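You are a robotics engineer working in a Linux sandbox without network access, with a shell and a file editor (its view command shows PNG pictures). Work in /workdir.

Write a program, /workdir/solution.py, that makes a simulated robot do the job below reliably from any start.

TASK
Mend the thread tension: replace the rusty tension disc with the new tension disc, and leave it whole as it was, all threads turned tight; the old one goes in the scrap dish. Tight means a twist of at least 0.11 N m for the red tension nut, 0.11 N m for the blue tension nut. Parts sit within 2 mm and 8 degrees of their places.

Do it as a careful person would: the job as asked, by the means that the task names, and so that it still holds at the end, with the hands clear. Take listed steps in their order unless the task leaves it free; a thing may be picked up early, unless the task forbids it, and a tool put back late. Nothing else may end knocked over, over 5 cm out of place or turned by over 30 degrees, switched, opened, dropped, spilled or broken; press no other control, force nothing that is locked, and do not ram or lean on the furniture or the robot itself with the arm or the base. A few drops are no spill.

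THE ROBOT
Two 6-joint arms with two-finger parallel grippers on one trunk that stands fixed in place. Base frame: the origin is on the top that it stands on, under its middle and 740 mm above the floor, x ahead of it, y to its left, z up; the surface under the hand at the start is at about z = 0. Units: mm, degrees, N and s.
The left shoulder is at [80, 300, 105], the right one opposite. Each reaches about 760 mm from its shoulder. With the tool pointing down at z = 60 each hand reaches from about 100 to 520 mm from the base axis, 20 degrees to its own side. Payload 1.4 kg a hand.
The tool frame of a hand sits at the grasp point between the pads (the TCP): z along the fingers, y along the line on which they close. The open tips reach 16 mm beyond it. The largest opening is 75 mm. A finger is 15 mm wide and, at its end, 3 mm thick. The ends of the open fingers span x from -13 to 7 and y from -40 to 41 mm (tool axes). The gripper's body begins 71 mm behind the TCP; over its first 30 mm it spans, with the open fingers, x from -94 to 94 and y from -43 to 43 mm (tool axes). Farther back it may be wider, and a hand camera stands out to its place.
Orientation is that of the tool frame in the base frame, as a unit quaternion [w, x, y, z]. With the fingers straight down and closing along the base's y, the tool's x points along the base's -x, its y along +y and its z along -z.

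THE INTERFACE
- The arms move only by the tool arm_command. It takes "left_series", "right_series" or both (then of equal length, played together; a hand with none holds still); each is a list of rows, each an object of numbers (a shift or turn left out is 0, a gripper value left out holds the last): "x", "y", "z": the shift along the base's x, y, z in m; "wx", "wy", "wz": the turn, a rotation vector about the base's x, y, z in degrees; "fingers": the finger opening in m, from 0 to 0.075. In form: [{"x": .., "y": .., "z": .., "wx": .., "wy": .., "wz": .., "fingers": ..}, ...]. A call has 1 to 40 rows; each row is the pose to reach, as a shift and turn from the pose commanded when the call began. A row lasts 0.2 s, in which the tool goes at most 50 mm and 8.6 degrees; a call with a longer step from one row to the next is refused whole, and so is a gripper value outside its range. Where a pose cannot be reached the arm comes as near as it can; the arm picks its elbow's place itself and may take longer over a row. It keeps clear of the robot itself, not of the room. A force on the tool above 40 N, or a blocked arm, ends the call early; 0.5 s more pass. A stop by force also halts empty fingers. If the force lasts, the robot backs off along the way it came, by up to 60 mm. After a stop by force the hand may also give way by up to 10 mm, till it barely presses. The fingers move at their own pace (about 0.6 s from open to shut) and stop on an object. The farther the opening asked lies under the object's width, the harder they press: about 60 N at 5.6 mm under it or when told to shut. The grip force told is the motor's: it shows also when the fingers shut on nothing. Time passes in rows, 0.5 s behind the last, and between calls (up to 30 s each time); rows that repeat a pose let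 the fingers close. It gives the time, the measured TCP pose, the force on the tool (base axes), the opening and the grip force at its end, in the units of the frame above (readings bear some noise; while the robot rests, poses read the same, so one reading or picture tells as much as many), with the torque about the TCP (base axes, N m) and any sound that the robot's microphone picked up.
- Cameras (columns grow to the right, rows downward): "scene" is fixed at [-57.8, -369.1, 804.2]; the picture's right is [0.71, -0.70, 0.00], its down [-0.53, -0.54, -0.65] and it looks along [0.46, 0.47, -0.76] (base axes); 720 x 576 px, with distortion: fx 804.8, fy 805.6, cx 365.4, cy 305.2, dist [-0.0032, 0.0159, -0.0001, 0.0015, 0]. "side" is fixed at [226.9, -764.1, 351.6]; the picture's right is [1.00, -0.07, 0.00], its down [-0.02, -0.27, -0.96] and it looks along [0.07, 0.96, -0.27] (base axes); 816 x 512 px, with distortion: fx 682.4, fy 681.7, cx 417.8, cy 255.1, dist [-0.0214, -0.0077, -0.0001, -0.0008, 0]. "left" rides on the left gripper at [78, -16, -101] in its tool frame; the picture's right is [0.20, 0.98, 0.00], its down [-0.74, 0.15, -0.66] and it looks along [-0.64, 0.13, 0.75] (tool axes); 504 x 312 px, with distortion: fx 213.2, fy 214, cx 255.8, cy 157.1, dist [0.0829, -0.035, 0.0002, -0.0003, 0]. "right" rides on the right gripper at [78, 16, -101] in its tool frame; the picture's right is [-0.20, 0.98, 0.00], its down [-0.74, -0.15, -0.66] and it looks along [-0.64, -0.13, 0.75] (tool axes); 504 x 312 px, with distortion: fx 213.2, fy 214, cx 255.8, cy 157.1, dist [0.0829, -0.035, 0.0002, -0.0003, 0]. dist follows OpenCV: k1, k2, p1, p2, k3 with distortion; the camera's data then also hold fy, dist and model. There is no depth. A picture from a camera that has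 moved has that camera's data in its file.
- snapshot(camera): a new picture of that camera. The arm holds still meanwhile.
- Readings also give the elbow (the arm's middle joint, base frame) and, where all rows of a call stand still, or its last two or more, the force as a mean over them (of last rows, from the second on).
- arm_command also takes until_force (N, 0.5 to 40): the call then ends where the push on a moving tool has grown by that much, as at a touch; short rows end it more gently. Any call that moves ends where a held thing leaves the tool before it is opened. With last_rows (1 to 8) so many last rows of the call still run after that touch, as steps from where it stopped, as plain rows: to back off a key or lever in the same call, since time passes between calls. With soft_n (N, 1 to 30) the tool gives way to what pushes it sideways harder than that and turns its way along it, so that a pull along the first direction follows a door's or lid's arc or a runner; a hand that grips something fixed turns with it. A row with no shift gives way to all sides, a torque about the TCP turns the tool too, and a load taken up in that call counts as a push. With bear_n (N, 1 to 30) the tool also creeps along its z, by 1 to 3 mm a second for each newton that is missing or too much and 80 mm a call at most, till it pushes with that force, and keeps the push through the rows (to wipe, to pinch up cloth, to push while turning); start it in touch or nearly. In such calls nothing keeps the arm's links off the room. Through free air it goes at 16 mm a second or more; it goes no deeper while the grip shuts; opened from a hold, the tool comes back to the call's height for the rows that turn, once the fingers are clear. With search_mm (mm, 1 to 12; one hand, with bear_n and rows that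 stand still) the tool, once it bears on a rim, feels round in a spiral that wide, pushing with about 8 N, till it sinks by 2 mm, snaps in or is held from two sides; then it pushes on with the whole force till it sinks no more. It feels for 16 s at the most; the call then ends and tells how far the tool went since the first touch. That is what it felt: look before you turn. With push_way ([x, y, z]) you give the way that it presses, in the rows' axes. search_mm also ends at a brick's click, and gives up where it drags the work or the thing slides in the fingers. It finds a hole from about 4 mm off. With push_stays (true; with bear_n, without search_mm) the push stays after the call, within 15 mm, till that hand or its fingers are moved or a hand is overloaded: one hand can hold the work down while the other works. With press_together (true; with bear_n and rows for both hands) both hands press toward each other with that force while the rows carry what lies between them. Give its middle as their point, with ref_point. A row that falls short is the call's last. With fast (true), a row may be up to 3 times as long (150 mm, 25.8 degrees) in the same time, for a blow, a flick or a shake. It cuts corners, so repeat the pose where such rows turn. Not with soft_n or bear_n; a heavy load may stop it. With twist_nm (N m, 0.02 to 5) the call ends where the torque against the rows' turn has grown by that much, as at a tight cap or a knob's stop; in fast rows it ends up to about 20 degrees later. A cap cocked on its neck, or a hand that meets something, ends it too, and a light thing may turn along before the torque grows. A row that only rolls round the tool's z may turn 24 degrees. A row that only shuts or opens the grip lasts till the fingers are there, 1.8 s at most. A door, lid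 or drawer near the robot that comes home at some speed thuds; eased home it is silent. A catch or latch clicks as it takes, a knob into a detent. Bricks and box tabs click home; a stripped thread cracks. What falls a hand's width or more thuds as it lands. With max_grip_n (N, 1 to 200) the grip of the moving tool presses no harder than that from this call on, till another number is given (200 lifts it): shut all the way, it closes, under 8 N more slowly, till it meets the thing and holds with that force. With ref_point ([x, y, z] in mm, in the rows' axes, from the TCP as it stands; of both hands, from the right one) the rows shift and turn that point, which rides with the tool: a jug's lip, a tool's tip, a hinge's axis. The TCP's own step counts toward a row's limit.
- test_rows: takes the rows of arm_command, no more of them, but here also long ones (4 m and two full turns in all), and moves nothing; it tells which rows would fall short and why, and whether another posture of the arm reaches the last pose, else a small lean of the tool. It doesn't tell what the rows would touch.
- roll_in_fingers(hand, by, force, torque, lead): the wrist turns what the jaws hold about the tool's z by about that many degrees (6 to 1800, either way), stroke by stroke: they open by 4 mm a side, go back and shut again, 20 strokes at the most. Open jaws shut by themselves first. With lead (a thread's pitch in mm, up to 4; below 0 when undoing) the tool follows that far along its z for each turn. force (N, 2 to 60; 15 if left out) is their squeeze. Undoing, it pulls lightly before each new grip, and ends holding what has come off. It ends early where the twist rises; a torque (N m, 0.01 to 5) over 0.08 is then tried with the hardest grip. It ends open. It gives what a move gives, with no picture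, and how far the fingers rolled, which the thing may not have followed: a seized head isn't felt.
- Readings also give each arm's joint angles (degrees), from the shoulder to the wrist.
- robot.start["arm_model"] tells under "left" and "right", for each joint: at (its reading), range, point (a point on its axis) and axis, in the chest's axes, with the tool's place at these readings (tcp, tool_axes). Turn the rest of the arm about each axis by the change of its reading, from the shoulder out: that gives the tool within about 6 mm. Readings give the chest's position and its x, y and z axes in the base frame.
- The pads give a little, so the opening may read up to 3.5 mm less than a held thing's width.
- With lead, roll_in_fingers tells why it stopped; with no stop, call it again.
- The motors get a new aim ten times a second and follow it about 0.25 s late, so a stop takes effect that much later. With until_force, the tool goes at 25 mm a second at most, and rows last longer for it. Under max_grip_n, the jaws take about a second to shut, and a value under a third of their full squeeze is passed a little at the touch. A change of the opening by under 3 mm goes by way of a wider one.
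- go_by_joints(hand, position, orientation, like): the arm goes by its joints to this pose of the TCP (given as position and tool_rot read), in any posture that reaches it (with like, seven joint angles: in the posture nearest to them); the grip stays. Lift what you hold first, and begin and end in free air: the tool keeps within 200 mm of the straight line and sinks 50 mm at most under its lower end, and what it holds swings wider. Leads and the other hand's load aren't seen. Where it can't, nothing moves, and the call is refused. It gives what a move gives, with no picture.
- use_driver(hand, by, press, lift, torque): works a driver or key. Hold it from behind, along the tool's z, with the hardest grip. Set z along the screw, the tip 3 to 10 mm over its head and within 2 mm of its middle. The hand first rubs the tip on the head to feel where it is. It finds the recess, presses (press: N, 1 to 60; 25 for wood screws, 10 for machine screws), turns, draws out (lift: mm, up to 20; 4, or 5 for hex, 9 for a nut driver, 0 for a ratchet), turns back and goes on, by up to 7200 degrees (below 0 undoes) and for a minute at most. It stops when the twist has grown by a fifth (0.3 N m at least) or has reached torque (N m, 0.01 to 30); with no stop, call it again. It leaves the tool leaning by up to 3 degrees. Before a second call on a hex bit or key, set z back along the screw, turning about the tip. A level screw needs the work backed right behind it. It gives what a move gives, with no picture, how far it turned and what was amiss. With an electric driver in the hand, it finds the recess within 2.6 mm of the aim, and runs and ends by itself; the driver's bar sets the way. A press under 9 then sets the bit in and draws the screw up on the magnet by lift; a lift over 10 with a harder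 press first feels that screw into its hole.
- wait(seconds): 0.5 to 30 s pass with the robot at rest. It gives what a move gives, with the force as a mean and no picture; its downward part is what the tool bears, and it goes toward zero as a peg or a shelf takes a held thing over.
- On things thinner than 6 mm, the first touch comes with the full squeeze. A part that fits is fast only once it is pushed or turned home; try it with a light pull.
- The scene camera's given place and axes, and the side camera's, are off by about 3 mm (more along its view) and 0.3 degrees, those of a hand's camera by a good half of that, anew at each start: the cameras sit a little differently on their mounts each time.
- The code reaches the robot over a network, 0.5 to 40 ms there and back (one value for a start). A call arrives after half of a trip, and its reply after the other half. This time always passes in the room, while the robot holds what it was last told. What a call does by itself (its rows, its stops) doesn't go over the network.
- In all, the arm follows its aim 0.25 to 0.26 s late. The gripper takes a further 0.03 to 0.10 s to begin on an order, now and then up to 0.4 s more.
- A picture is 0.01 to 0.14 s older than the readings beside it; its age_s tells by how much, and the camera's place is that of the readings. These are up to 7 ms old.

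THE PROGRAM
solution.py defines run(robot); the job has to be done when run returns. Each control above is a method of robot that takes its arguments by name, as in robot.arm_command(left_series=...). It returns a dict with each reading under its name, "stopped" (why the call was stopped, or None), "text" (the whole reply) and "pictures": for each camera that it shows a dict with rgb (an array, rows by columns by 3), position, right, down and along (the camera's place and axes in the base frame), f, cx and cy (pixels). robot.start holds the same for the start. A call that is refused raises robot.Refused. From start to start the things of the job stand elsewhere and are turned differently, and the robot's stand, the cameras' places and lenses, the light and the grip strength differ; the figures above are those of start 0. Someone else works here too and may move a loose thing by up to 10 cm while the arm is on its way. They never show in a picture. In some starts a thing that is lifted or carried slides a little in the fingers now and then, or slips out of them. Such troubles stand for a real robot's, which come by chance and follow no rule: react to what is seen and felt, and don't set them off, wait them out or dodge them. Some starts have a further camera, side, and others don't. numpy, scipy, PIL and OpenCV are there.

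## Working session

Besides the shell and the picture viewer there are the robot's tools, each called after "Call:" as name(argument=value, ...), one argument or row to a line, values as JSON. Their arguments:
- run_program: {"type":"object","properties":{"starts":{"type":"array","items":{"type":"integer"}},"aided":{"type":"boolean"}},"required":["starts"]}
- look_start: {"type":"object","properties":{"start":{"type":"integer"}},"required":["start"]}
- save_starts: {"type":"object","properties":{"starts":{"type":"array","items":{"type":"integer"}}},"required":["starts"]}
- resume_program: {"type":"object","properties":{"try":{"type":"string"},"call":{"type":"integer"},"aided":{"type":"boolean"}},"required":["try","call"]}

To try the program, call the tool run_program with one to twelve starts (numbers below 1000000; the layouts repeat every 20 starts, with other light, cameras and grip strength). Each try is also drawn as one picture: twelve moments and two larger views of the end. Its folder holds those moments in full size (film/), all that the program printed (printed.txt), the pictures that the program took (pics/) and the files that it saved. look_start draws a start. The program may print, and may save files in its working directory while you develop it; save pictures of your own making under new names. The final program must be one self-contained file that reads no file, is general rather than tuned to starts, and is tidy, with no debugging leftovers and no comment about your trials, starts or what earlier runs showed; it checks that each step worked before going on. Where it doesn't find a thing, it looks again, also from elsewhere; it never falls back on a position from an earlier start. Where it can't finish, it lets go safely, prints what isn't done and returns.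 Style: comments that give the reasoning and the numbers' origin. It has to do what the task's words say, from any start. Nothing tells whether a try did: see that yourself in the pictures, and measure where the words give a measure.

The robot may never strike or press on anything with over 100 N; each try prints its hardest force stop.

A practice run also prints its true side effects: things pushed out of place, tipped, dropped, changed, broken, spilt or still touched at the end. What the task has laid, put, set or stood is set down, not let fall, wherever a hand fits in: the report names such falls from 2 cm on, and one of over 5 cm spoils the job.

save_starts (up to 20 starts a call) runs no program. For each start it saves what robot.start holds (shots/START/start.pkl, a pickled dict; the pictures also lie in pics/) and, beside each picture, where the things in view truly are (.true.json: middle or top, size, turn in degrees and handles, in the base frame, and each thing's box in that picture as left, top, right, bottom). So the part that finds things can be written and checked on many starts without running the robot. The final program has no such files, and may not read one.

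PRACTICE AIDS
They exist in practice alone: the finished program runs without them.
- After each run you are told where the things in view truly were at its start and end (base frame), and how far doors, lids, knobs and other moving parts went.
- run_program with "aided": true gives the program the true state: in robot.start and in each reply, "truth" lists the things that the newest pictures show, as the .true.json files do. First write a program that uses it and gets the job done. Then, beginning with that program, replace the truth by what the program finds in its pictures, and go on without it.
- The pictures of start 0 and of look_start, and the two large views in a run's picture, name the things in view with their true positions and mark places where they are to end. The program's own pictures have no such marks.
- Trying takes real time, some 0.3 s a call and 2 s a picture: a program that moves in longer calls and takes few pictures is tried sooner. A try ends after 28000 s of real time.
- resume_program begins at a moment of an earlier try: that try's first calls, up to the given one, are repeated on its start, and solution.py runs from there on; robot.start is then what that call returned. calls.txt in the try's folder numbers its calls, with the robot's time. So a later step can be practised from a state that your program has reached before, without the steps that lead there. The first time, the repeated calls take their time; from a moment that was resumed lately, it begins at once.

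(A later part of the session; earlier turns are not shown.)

```bash
cd /workdir && cat src/e_job.py; cat dev/dbg2.py dev/mk.sh dev/final.sh
```

```text
# ---------------------------------------------------------------- the job

# foot: its height on the post. below: how far under its foot the fingertips may go there without
# meeting a wider part. width: the opening read on it. rims: radius and height of its outline, far
# from the camera and near it.
Part = namedtuple("Part", "name foot height below width rims")
NUT = Part("red nut", 92, 15, 0.5, 23.6, ((12, 13.7), (12, 3.9)))
WASHER = Part("washer", 88, 4, 2.5, 20, ((10.3, 4), (10.5, 0)))
SPRING = Part("spring", 70, 18, -5, 16.5, ((6.3, 18), (10, 0)))
CUP = Part("cup", 67, 7, -0.8, 27.7, ((14.4, 7), (14.4, 7)))
FELT = Part("felt pad", 63, 4, -0.8, 26.5, ((14, 4), (14, 0)))
UPPER_DISC = Part("upper disc", 59.5, 3.5, 0.5, 30.8, ((16, 3.5), (16, 2.5)))
RUSTY_DISC = Part("rusty disc", 56, 3.5, 1.5, 30.8, ((16, 1), (16.3, 0)))
NEW_DISC = RUSTY_DISC._replace(name="new disc")
STACK = (NUT, WASHER, SPRING, CUP, FELT, UPPER_DISC)       # what lies over the rusty disc, top down

# A place for a part: on which thing, where on it, and the top of the post or pin there.
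Site = namedtuple("Site", "thing xy top")
POST = Site("block", RED_POST, 104.0)
BLUE_SITE = Site("block", BLUE_POST, 104.0)
PEG_SEAT, PIN_TOP, TRAY_FLOOR, DISH_FLOOR = 20.0, 31.4, 6.2, 4.0
CLEAR = 118                  # fingertips and load pass over the nuts (107 mm) at this height
HARD = 200                   # no limit on the squeeze
SLIDE = 8                    # a part may hang so much lower in the fingers than it was gripped
OPEN = 42                    # 5 mm a side round the widest part
TIPS = np.array([0, 0, TIP])
# The tool's yaw from each thing's. At the block the fingers then close 20 degrees off the line of
# the posts, which keeps them clear of the thread guide and the blue nut in the camera's view.
FACING = {"block": 70, "tray": 90}
STROKE = 112                 # the wrist turns 118 degrees either way
LEAD = 2 * STROKE / 360      # mm a stroke, at a pitch of 1 mm
# The twist reads about 0.05 N m of the wrist's own friction, and scatters by as much again.
TIGHT = 0.26


class Job:
    def __init__(self, robot):
        self.robot, self.hand = robot, Hand(robot)
        self.arm = self.hand.arm
        self.base = self.arm.points[0] * [1, 1, 0]
        self.part, self.foot = None, TIPS          # what is held, and its foot in the tool frame
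        self.lies = {}                             # part's name: site, and its foot there

    # -- finding things

    def survey(self):
        """Look over the table from above, till the block and the tray are known."""
        hand = self.hand
        for radius, bearing, yaw in ((220, -40, -40), (220, 0, 0), (220, -70, -70), (300, -50, -20),
                                     (150, 0, 0), (150, -40, -40), (300, 0, 0), (220, 35, 35),
                                     (150, -70, -70), (300, -70, -70), (300, 30, 30)):
            hand.go(self.base + turn(bearing * UP) @ [radius, 0, 165], upright(yaw))
            picture = hand.snap()
            for thing in ("block", "tray"):
                if thing in hand.known:
                    hand.track(picture, thing)
                else:
                    hand.recognise(picture, thing)
            if len(hand.known) == 2:
                return
        raise Trouble("the %s is nowhere to be seen" % min({"block", "tray"} - hand.known))

    def look(self, thing):
        """Take a picture and follow the thing in it. False if it had to be found anew."""
        self.picture = self.hand.snap()
        if self.hand.track(self.picture, thing):
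            return True
        if not self.hand.recognise(self.picture, thing):
            self.hand.known.discard(thing)
        return False

    def find_new_disc(self):
        """It lies on the one peg whose shoulder does not show."""
        unseen = list(range(len(PEGS)))
        for peg in sorted(unseen, key=lambda peg: PEGS[peg][::-1] @ [10, -1]):
            if peg in unseen:
                self.approach(Site("tray", PEGS[peg], PIN_TOP))
                shares = bare_pegs(self.picture, self.hand.camera("tray"))
                unseen = [peg for peg in unseen if peg not in shares]
                if min(shares.values(), default=1) < 0.5:
                    return min(shares, key=shares.get)
        raise Trouble("the new disc is not on the tray")

    # -- moving

    def pose_at(self, site, z, spot, yaw=None):
        """The upright pose that brings a spot of the tool frame to the height z over a site."""
        if yaw is None:
            yaw = self.hand.state[PLACE[site.thing]][2] + FACING[site.thing]
            # Low and near its base the hand only fits with the camera turned aside (by test_rows).
            if site.thing == "tray" and length(self.hand.point(site.thing, site.xy, 0) - self.base) < 190:
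                yaw = self.bearing(site) + 38
        return self.hand.point(site.thing, site.xy, z) - upright(yaw) @ spot, upright(yaw)

    def miss(self, site, z, spot):
        """How far that spot now is from there, in the base frame."""
        tcp, tool = self.hand.pose()
        return tcp + tool @ spot - self.hand.point(site.thing, site.xy, z)

    def bearing(self, site):
        return heading(self.hand.point(site.thing, site.xy, 0) - self.base)

    def go(self, tcp, tool, step=30, **options):
        done = self.hand.go(tcp, tool, step, **options)
        if self.part and abs(self.arm.opening - self.part.width) > 4:
            raise Trouble("the %s slipped out of the fingers" % self.part.name)
        return done

    def rise(self, step=10):
        """Straight up, till fingers and load are clear of everything."""
        tcp, tool = self.hand.pose(joints=self.arm.aim)
        lift = CLEAR + max(TIP, self.foot[2]) - tcp[2]
        if lift > 2:
            self.go(tcp + lift * UP, tool, step)

    def approach(self, site, yaw=None):
        """Come to stand high over a site, and see that it is still there."""
        for _ in range(4):
            self.rise()
            if site.thing not in self.hand.known:
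                self.survey()
            self.go(*self.pose_at(site, CLEAR, self.foot * [1, 1, 0] + [0, 0, max(TIP, self.foot[2])], yaw))
            if self.look(site.thing):
                return
        raise Trouble("the %s cannot be followed in the pictures" % site.thing)

    def settle(self, site, z, spot, across, up, yaw=None):
        """Shake the arm into place and look, till it is within these limits or gets no nearer."""
        for attempt in range(6):
            self.go(*self.pose_at(site, z, spot, yaw), step=12, shake=SHAKE)
            if not self.look(site.thing):
                self.approach(site, yaw)
                continue
            miss = self.miss(site, z, spot) / (1 + 0.1 * attempt)
            if length(miss[:2]) < across and abs(miss[2]) < up:
                return
        if length(self.miss(site, z, spot)) > 4.5:
            raise Trouble("the hand does not come to its place over the %s" % site.thing)

    # -- taking and leaving

    def hold(self, part, foot):
        self.part, self.foot = part, foot
        self.hand.load = None
        if part:
            ring = circle(np.zeros(2), part.rims[1][0] + 2, 16)[0]
            self.hand.load = foot + np.vstack([np.c_[ring, np.full(16, z)] for z in (1, -part.height - 1)])

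    def take(self, part, site, z, below):
        """Grip the part whose foot is at z, so hard that it cannot pivot, and draw it off its post or pin."""
        for _ in range(4):
            self.approach(site)
            self.settle(site, z - below, TIPS + [0.5, 0, 0], 1.5, 0.5)
            self.hand.set_fingers(0, max_grip_n=HARD)
            if abs(self.arm.opening - part.width) < 2.2:
                foot = -self.hand.pose()[1].T @ self.miss(site, z, np.zeros(3))
                self.hold(part, foot * [1, 0, 1])
                if site is not POST or self.comes_alone():
                    self.go(*self.pose_at(site, site.top + 5, self.foot), step=4, free=False)
                    return
                self.go(*self.pose_at(site, z - 1, self.foot), step=4, free=False)
            self.let_go()
        raise Trouble("the %s is not where it should be" % part.name)

    def comes_alone(self):
        """Lift the held part to the post's end, and see that the stack under it has stayed down."""
        self.go(*self.pose_at(POST, POST.top - 5, self.foot), step=4, free=False)
        if self.part is RUSTY_DISC:
            return True
        self.look("block")
        rust = rust_heights(self.picture, self.hand.camera("block"))
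        # Only the rusty disc's edge shows, at 54 to 60 mm, till the upper disc bares its face.
        return all(rust[:1 if self.part is UPPER_DISC else None] < 66)

    def check_load(self):
        """See in the last picture where the part lies in the fingers."""
        shift = find_held(self.picture, self.hand.mount(), self.part, self.foot)
        # Picture and reckoning are about equally good; a bigger gap means that it has slid.
        self.hold(self.part, self.foot + [shift if abs(shift) > 1.5 else shift / 2, 0, 0])

    def thread(self, site):
        """Bring the held part's hole onto the post or pin, and some way down it."""
        for bias in (0, 0, 1, -1, 2, -2, 0):
            self.check_load()
            # Going down, and more so bearing down, the soft arm creeps away from its base.
            inward = self.pose_at(site, 0, TIPS)[1].T @ turn(self.bearing(site) * UP) @ [-1, 0, 0]
            spot = self.foot + [bias, 0, 0]
            self.settle(site, site.top + 4, spot - 0.3 * inward, 0.55, 1.5)
            self.go(*self.pose_at(site, site.top - 4, spot - 0.3 * inward), step=1.5, free=False)
            if self.miss(site, site.top, spot)[2] > -1.7:            # it sits on the top: wiggle
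                self.go(*self.pose_at(site, site.top - 4, spot - 1.3 * inward), shake=SHAKE, free=False)
            over = self.miss(site, site.top, spot)[2]
            if over < -1.7:
                depth = 7 if self.part is NUT and site is POST else 10      # the thread starts 6 mm down
                self.go(*self.pose_at(site, site.top - depth, spot), step=2, free=False)
                if self.miss(site, site.top, spot)[2] < -depth / 2:
                    return
            elif over > 1.5:
                # It has slid down in the fingers, along the line of sight, where pictures tell little.
                sight = (self.foot - MOUNT_PLACE) * [1, 0, 1]
                self.hold(self.part, self.foot + over * sight / sight[2])
            self.go(*self.pose_at(site, site.top + 6, self.foot), step=3)
            self.look(site.thing)
        raise Trouble("the %s does not go onto its %s" % (self.part.name, "post" if site is POST else "peg"))

    def let_go(self):
        self.hand.set_fingers(OPEN)
        self.hold(None, TIPS)

    def lay_aside(self, site):
        """Set the held part down on a peg, or on the tray's floor."""
        part, seat = self.part, PEG_SEAT if site.top == PIN_TOP else TRAY_FLOOR
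        self.approach(site)
        if site.top == PIN_TOP:
            self.thread(site)
        else:
            self.check_load()
            self.settle(site, seat + 6, self.foot, 2, 2)
        self.go(*self.pose_at(site, seat - 0.7, self.foot), step=2, free=False)
        miss = self.miss(site, seat, self.foot)
        if miss[2] > SLIDE:
            raise Trouble("the %s does not come to rest on the tray" % part.name)
        self.let_go()
        shift = (turn(-self.hand.state[PLACE["tray"]][2] * UP) @ miss)[:2]
        if site.top == PIN_TOP:              # the pin leaves it 1.3 mm of play
            shift *= min(1, 1.3 / length(shift))
        self.lies[part.name] = site._replace(xy=site.xy + shift), seat

    def put_on_post(self):
        part = self.part
        self.approach(POST)
        self.thread(POST)
        # The tips stop short of the part underneath; from there it slides 3 mm at most.
        lowest = part.foot + max(0, TIP - self.foot[2] - part.below)
        self.go(*self.pose_at(POST, lowest, self.foot), step=4, free=False)
        if self.miss(POST, lowest, self.foot)[2] > SLIDE:
            raise Trouble("the %s sticks on the post" % part.name)
        self.let_go()

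    def scrap(self):
        """Set the held disc down in the scrap dish."""
        hand = self.hand
        self.rise()
        middle = None
        for radius, bearing in ((350, -55), (350, -75), (220, -35), (330, -30), (200, 0), (200, 30)):
            self.go(self.base + turn(bearing * UP) @ [radius, 0, 160], upright(bearing))
            found = find_dish(hand.snap(), hand.camera())
            if found:
                middle = found[0]
                break
        if middle is None:
            raise Trouble("the scrap dish is nowhere to be seen")
        for _ in range(4):
            # Rolled, the wrist reaches 60 mm farther before the tool must lean, and its camera is out of the way.
            far = length(middle - self.base[:2]) > 400
            yaw = heading(middle - self.base[:2]) + (100 if far else 0)
            tcp, tool = np.r_[middle, CLEAR + TIP + 12], upright(yaw)
            hand.roll(hand.pose(joints=self.arm.aim)[0], heading(hand.pose()[0] - self.base) + (100 if far else 0))
            self.arm.swing(hand.joints_for(tcp, tool))
            found = find_dish(hand.snap(), hand.camera())
            if not found:
                raise Trouble("the scrap dish is lost from sight")
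            moved, middle = length(found[0] - middle), found[0]
            if moved < 25:
                break
        above = self.arm.aim
        low = hand.joints_for(np.r_[middle, DISH_FLOOR + TIP], tool)
        lean = np.arccos(-hand.pose(joints=low)[1][2, 2])
        path = [above]
        for z in np.r_[np.linspace(CLEAR, 25, 7), np.linspace(20, DISH_FLOOR, 5)] + 17 * np.sin(lean):
            path.append(hand.joints_for(np.r_[middle, z + TIP], tool, path[-1]))
        self.arm.play(path[1:], free=False)
        if abs(self.arm.opening - self.part.width) > 4:
            raise Trouble("the %s slipped out of the fingers" % self.part.name)
        self.let_go()
        self.arm.play(path[-3::-1])
        self.arm.swing(hand.joints_for(*self.pose_at(POST, CLEAR + 12, TIPS, self.bearing(POST))))

    # -- the nuts

    def regrip_nut(self, site, z, yaw, squeeze):
        """Open, turn the hand back round the nut whose foot is at z, and shut it again."""
        self.hand.set_fingers(36)
        self.hand.roll(*self.axis(site, z, yaw))
        self.hand.set_fingers(0, max_grip_n=squeeze)
        if abs(self.arm.opening - NUT.width) > 2:
            raise Trouble("the fingers do not find the nut")

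    def axis(self, site, z, yaw):
        return self.hand.point(site.thing, site.xy, z - NUT.below + TIP), self.bearing(site) + yaw

    def unscrew(self):
        """Undo the red nut, pulling lightly at each stroke, till it comes up with the hand."""
        hand = self.hand
        self.approach(POST)
        self.settle(POST, NUT.foot - NUT.below, TIPS, 1.5, 1)
        for yaw in (STROKE, -STROKE):      # seen from both ends of a stroke, the wrist's errors show
            hand.roll(*self.axis(POST, NUT.foot, yaw))
            self.look("block")
        hand.red_nut_on = False
        ease = np.zeros(3)
        for stroke in range(16):
            z = min(NUT.foot + stroke * LEAD, POST.top - 6)
            self.regrip_nut(POST, z, -STROKE, 30)
            tcp, yaw = self.axis(POST, z + LEAD, STROKE)
            hand.roll(tcp + ease + 4 * UP, yaw, free=False)
            # Pulled sideways the nut binds on the post, so aim where the nut itself has put the hand.
            lag = hand.pose()[0] - tcp
            ease = lag * [1, 1, 0]
            if lag[2] > 1.2:
                hand.roll(tcp + ease + 10 * UP, yaw, shake=SHAKE, free=False)
                if (hand.pose()[0] - tcp)[2] > 4.5 and abs(self.arm.opening - NUT.width) < 2:
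                    self.hold(NUT, TIPS - [0, 0, NUT.below])
                    self.rise(4)
                    hand.roll(hand.pose(joints=self.arm.aim)[0], self.bearing(POST))
                    return
                hand.roll(tcp + ease, yaw, free=False)
        raise Trouble("the red nut does not come off")

    def screw_on(self):
        self.approach(POST)
        self.thread(POST)
        z = POST.top - 6
        self.hold(None, TIPS)
        for stroke in range(16):
            z = max(z - LEAD, NUT.foot)
            push = 2 if stroke < 2 else 0
            turned = self.hand.roll(*self.axis(POST, z - push, -STROKE), free=False, twist_nm=0.17, max_grip_n=25)
            if (not turned or self.twist() > 0.16) and self.tighten(POST):
                return
            self.regrip_nut(POST, z, STROKE, 25)
        raise Trouble("the red nut does not get tight")

    def twist(self):
        return self.arm.reply["left_ft_torque"][2]

    def tighten(self, site):
        """With the hardest grip, turn a nut on in small steps. True once it bears the twist."""
        yaw = 100
        self.hand.set_fingers(36)
        self.hand.roll(*self.axis(site, NUT.foot + 1, yaw), shake=SHAKE)
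        self.regrip_nut(site, NUT.foot + 1, yaw, HARD)
        twists = [0]
        while yaw > 40:
            yaw -= 2 if twists[-1] > 0.17 else 4
            self.hand.roll(*self.axis(site, NUT.foot + 1, yaw), step=5, free=False)
            twists.append(self.twist())
            if min(twists[-2:]) > TIGHT:
                self.hand.set_fingers(OPEN)
                return True
        return False

    def check_blue_nut(self):
        self.approach(BLUE_SITE, self.bearing(BLUE_SITE) + 70)
        self.settle(BLUE_SITE, NUT.foot, TIPS, 1.5, 1, self.bearing(BLUE_SITE) + 70)
        if not any(self.tighten(BLUE_SITE) for _ in range(3)):
            raise Trouble("the blue nut does not get tight")

    # -- the whole

    def stow_right_arm(self):
        """It has no part in the job, and stands over where the dish may be."""
        rows = [{"x": -0.11 * share, "y": -0.2 * share, "z": 0.02 * share, "wz": -30 * share}
                for share in np.linspace(0, 1, 8)[1:]]
        self.robot.arm_command(right_series=rows)

    def remove(self, part):
        if part is NUT:
            self.unscrew()
        else:
            self.take(part, POST, part.foot, part.below)
        if part is RUSTY_DISC:
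            self.scrap()
        elif part is SPRING:               # its bore would slip over a peg's shoulder
            self.lay_aside(Site("tray", np.zeros(2), 0))
        else:
            peg = self.pegs.pop(0)
            self.lay_aside(Site("tray", PEGS[peg], PIN_TOP))
            self.hand.taken[peg] = part.height

    def replace(self, part):
        site, z = self.lies[part.name]
        self.take(part, site, z, -3 if part is SPRING else 0.5 if part in (NUT, UPPER_DISC) else 2)
        self.hand.taken = {peg: height for peg, height in self.hand.taken.items() if length(PEGS[peg] - site.xy) > 10}
        if part is NUT:
            self.screw_on()
            self.hand.red_nut_on = True
        else:
            self.put_on_post()

    def prepare(self):
        hand = self.hand
        self.stow_right_arm()
        hand.go(self.base + [270, 0, 160], upright(0), opening=OPEN)
        hand.track(hand.snap(), "fingers")
        self.survey()
        new = self.find_new_disc()
        hand.taken[new] = NEW_DISC.height
        self.lies[NEW_DISC.name] = Site("tray", PEGS[new], PIN_TOP), PEG_SEAT
        # The arm is at its best some 270 mm from its base.
        self.pegs = sorted(set(range(len(PEGS))) - {new},
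                           key=lambda peg: abs(length(hand.point("tray", PEGS[peg], 0) - self.base) - 270))

    def steps(self):
        return ([("find the block, the tray and the new disc", self.prepare)]
                + [("take off the " + part.name, partial(self.remove, part)) for part in STACK + (RUSTY_DISC,)]
                + [("put on the " + part.name, partial(self.replace, part)) for part in (NEW_DISC,) + STACK[::-1]]
                + [("tighten the blue nut", self.check_blue_nut)])

    def withdraw(self):
        """Set down what is still held, on the tray's floor, and lift the hand clear."""
        try:
            if self.part and abs(self.arm.opening - self.part.width) < 4:
                self.lay_aside(Site("tray", np.array([-60.0, 0.0]), 0))
        finally:
            self.let_go()
            self.rise()


def run(robot):
    job = Job(robot)
    steps = job.steps()
    try:
        try:
            while steps:
                steps[0][1]()
                steps.pop(0)
        finally:
            job.withdraw()
    except (Trouble, robot.Refused) as trouble:
        print("Stopped: %s." % trouble)
    print("Not done: %s." % "; ".join(name for name, _ in steps) if steps else "Done.")


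# ---- development only
import pickle, time as _time, traceback
LOG=[]; T0=_time.time()
np.set_printoptions(linewidth=200,suppress=True,precision=2)
def say(*a):
    print(f'[{SPY.n} {SPY.clock:.0f}s]',*a)
class Spy:
    def __init__(s,r): s.r=r; s.start=r.start; s.Refused=r.Refused; s.n=0; s.truth=r.start.get('truth'); s.clock=0; s.spent=0
    def __getattr__(s,k):
        f=getattr(s.r,k)
        def g(**kw):
            t=_time.time(); out=f(**kw); s.n+=1; s.clock=out.get('clock',s.clock); s.spent+=_time.time()-t
            if 'pictures' in out and out['pictures']: s.truth=out.get('truth')
            ex=[l for l in out['text'].split('\n') if not l.startswith(('right_','chest','left_','left joints','clock','taken'))]
            ex=[l for l in ex if not l.startswith('right joints')]
            if ex: say('   >>',k,ex)
            return out
        return g
_fit=Hand.fit
def fit(s,picture,thing,prior,cov,reaches):
    r=_fit(s,picture,thing,prior,cov,reaches)
    d=s.pose(r[2])[0]-s.pose(prior)[0]
    if thing!='fingers': d=d-np.r_[(r[2]-prior)[PLACE[thing]][:2],0]
    if r[0]<.72 or length(d)>3.5 or len(r[1])<45: say(f"     fit {thing} share {r[0]:.2f} n {len(r[1])} shift",d)
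    return r
Hand.fit=fit
_snap=Hand.snap
def snap(s):
    p=_snap(s); j=JOB
    LOG.append(dict(n=s.robot.n,data=p.data,state=s.state.copy(),cov=s.covariance.copy(),joints=s.arm.joints.copy(),opening=s.arm.opening,truth=s.robot.truth,load=s.load,taken=dict(s.taken),nut=s.red_nut_on,
        arm2=(s.arm.aim.copy(),s.arm.command.copy(),s.arm.way.copy(),list(s.arm.stops)[-150:],s.arm.in_step),part=j.part and j.part.name,foot=j.foot.copy(),lies={k:(tuple(v[0]),)+tuple(v[1:]) for k,v in j.lies.items()}))
    if j.part and s.robot.truth: say('     held',true_held(j),'open',s.arm.opening)
    return p
Hand.snap=snap
def save():
    for e in LOG[:-1]:
        if not isinstance(e['arm2'][3],bytes): e['arm2']=e['arm2'][:3]+(np.array(e['arm2'][3],np.float32).tobytes(),e['arm2'][4])
    pickle.dump(LOG,open('log.pkl','wb'))
TN={'red nut':'red tension','washer':'stop washer','spring':'cone spring','cup':'spring cup','felt pad':'felt pad','upper disc':'tension disc','new disc':'tension disc','rusty disc':'rusty'}
def true_held(j):
    if not j.robot.truth: return ''
    p,R=j.hand.pose(); P=p+R@j.foot
    c=[t for t in j.robot.truth if t['name'].startswith(TN[j.part.name])]
    if not c: return ''
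    t=min(c,key=lambda t:length(t['centre']-P))
    return f"{j.part.name} tilt {t['tilt']} z {t['foot_top_z']} true-est {t['centre']-P-[0,0,j.part.height/2]}"
def wrap(name,after=None,before=None):
    f=getattr(Job,name)
    def g(s,*a,**k):
        b=before(s,*a,**k) if before else None
        r=f(s,*a,**k)
        if after: after(s,r,b,*a,**k)
        return r
    setattr(Job,name,g)
def toolmiss(s,site,z,spot): return (s.hand.pose()[1].T@s.miss(site,z,spot))*[1,1,-1]
wrap('settle',lambda s,r,b,site,z,spot,*a,**k:say('   settled',site.thing,'z %.1f'%z,toolmiss(s,site,z,spot),'in',(s.robot.n-b)//2),lambda s,*a,**k:s.robot.n)
wrap('check_load',lambda s,r,b:say('   load',s.part.name,b,'->',s.foot,'open',s.arm.opening),lambda s:s.foot.copy())
wrap('take',lambda s,r,b,part,*a:say('   took',s.foot,'open',s.arm.opening,s.arm.grip),lambda s,part,*a:say("== take",part.name))
wrap("comes_alone",lambda s,r,b:r or say("!! CLING",s.part.name))
for nm in('unscrew','screw_on','scrap','check_blue_nut','survey'): wrap(nm,lambda s,*a,**k:save(),lambda s,*a,nm=nm,**k:say('==',nm,'real %.0f in calls %.0f'%(_time.time()-T0,SPY.spent)))
_go=Job.go
def go(s,tcp,tool,step=30,**k):
    r=_go(s,tcp,tool,step,**k)
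    if k.get('free') is False and s.part:
        p,R=s.hand.pose(); d=R.T@(p-tcp)*[1,1,-1]; say('     contact move: foot z %.1f'%(p+R@s.foot)[2],'lag',d,'shake' if k.get('shake') else '','F',s.arm.force)
    return r
Job.go=go
_roll=Hand.roll
def roll(s,tcp,yaw,step=18,**k):
    r=_roll(s,tcp,yaw,step,**k)
    if k.get('free') is False: say('     roll tips z %.1f'%(s.pose()[0][2]-TIP),'lag',s.pose()[0]-tcp,'tz',s.arm.reply['left_ft_torque'][2],'q6 %.0f lag %.1f'%(s.arm.joints[5],(s.arm.aim-s.arm.joints)[5]),s.arm.opening,s.arm.grip)
    return r
Hand.roll=roll
_dish=find_dish
def find_dish(p,c):
    r=_dish(p,c); say('   dish',r); return r
_Job=Job.__init__
def init(s,robot):
    global JOB,SPY
    SPY=Spy(robot); JOB=s; _Job(s,SPY)
Job.__init__=init
_run=run
def run(robot):
    try: _run(robot)
    except Exception: traceback.print_exc(file=__import__('sys').stdout)
    try:
        JOB.hand.snap()
    except Exception: pass
    say('real %.0f in calls %.0f'%(_time.time()-T0,SPY.spent)); save(); print('\n'*int(__import__('os').environ.get('PAD',0)))
import builtins as _b
_F=open('full.txt','w')
def say(*a):
    _b.print(f'[{SPY.n} {SPY.clock:.0f}s]',*a,file=_F,flush=True)
    if str(a[0]).startswith(('!!','real')): _b.print(f'[{SPY.n} {SPY.clock:.0f}s]',*a)
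#!/bin/sh
cd /workdir; cat src/[a-z]_*.py dev/dbg2.py "$@" > solution.py; python3 -c "import ast;ast.parse(open('solution.py').read())"; python3 -m pyflakes solution.py 2>/dev/null | head; date
#!/bin/sh
cd /workdir; cat src/[a-z]_*.py > solution.py; python3 -c "import ast;ast.parse(open('solution.py').read())"; python3 -m pyflakes solution.py 2>/dev/null; wc -l solution.py; date
```

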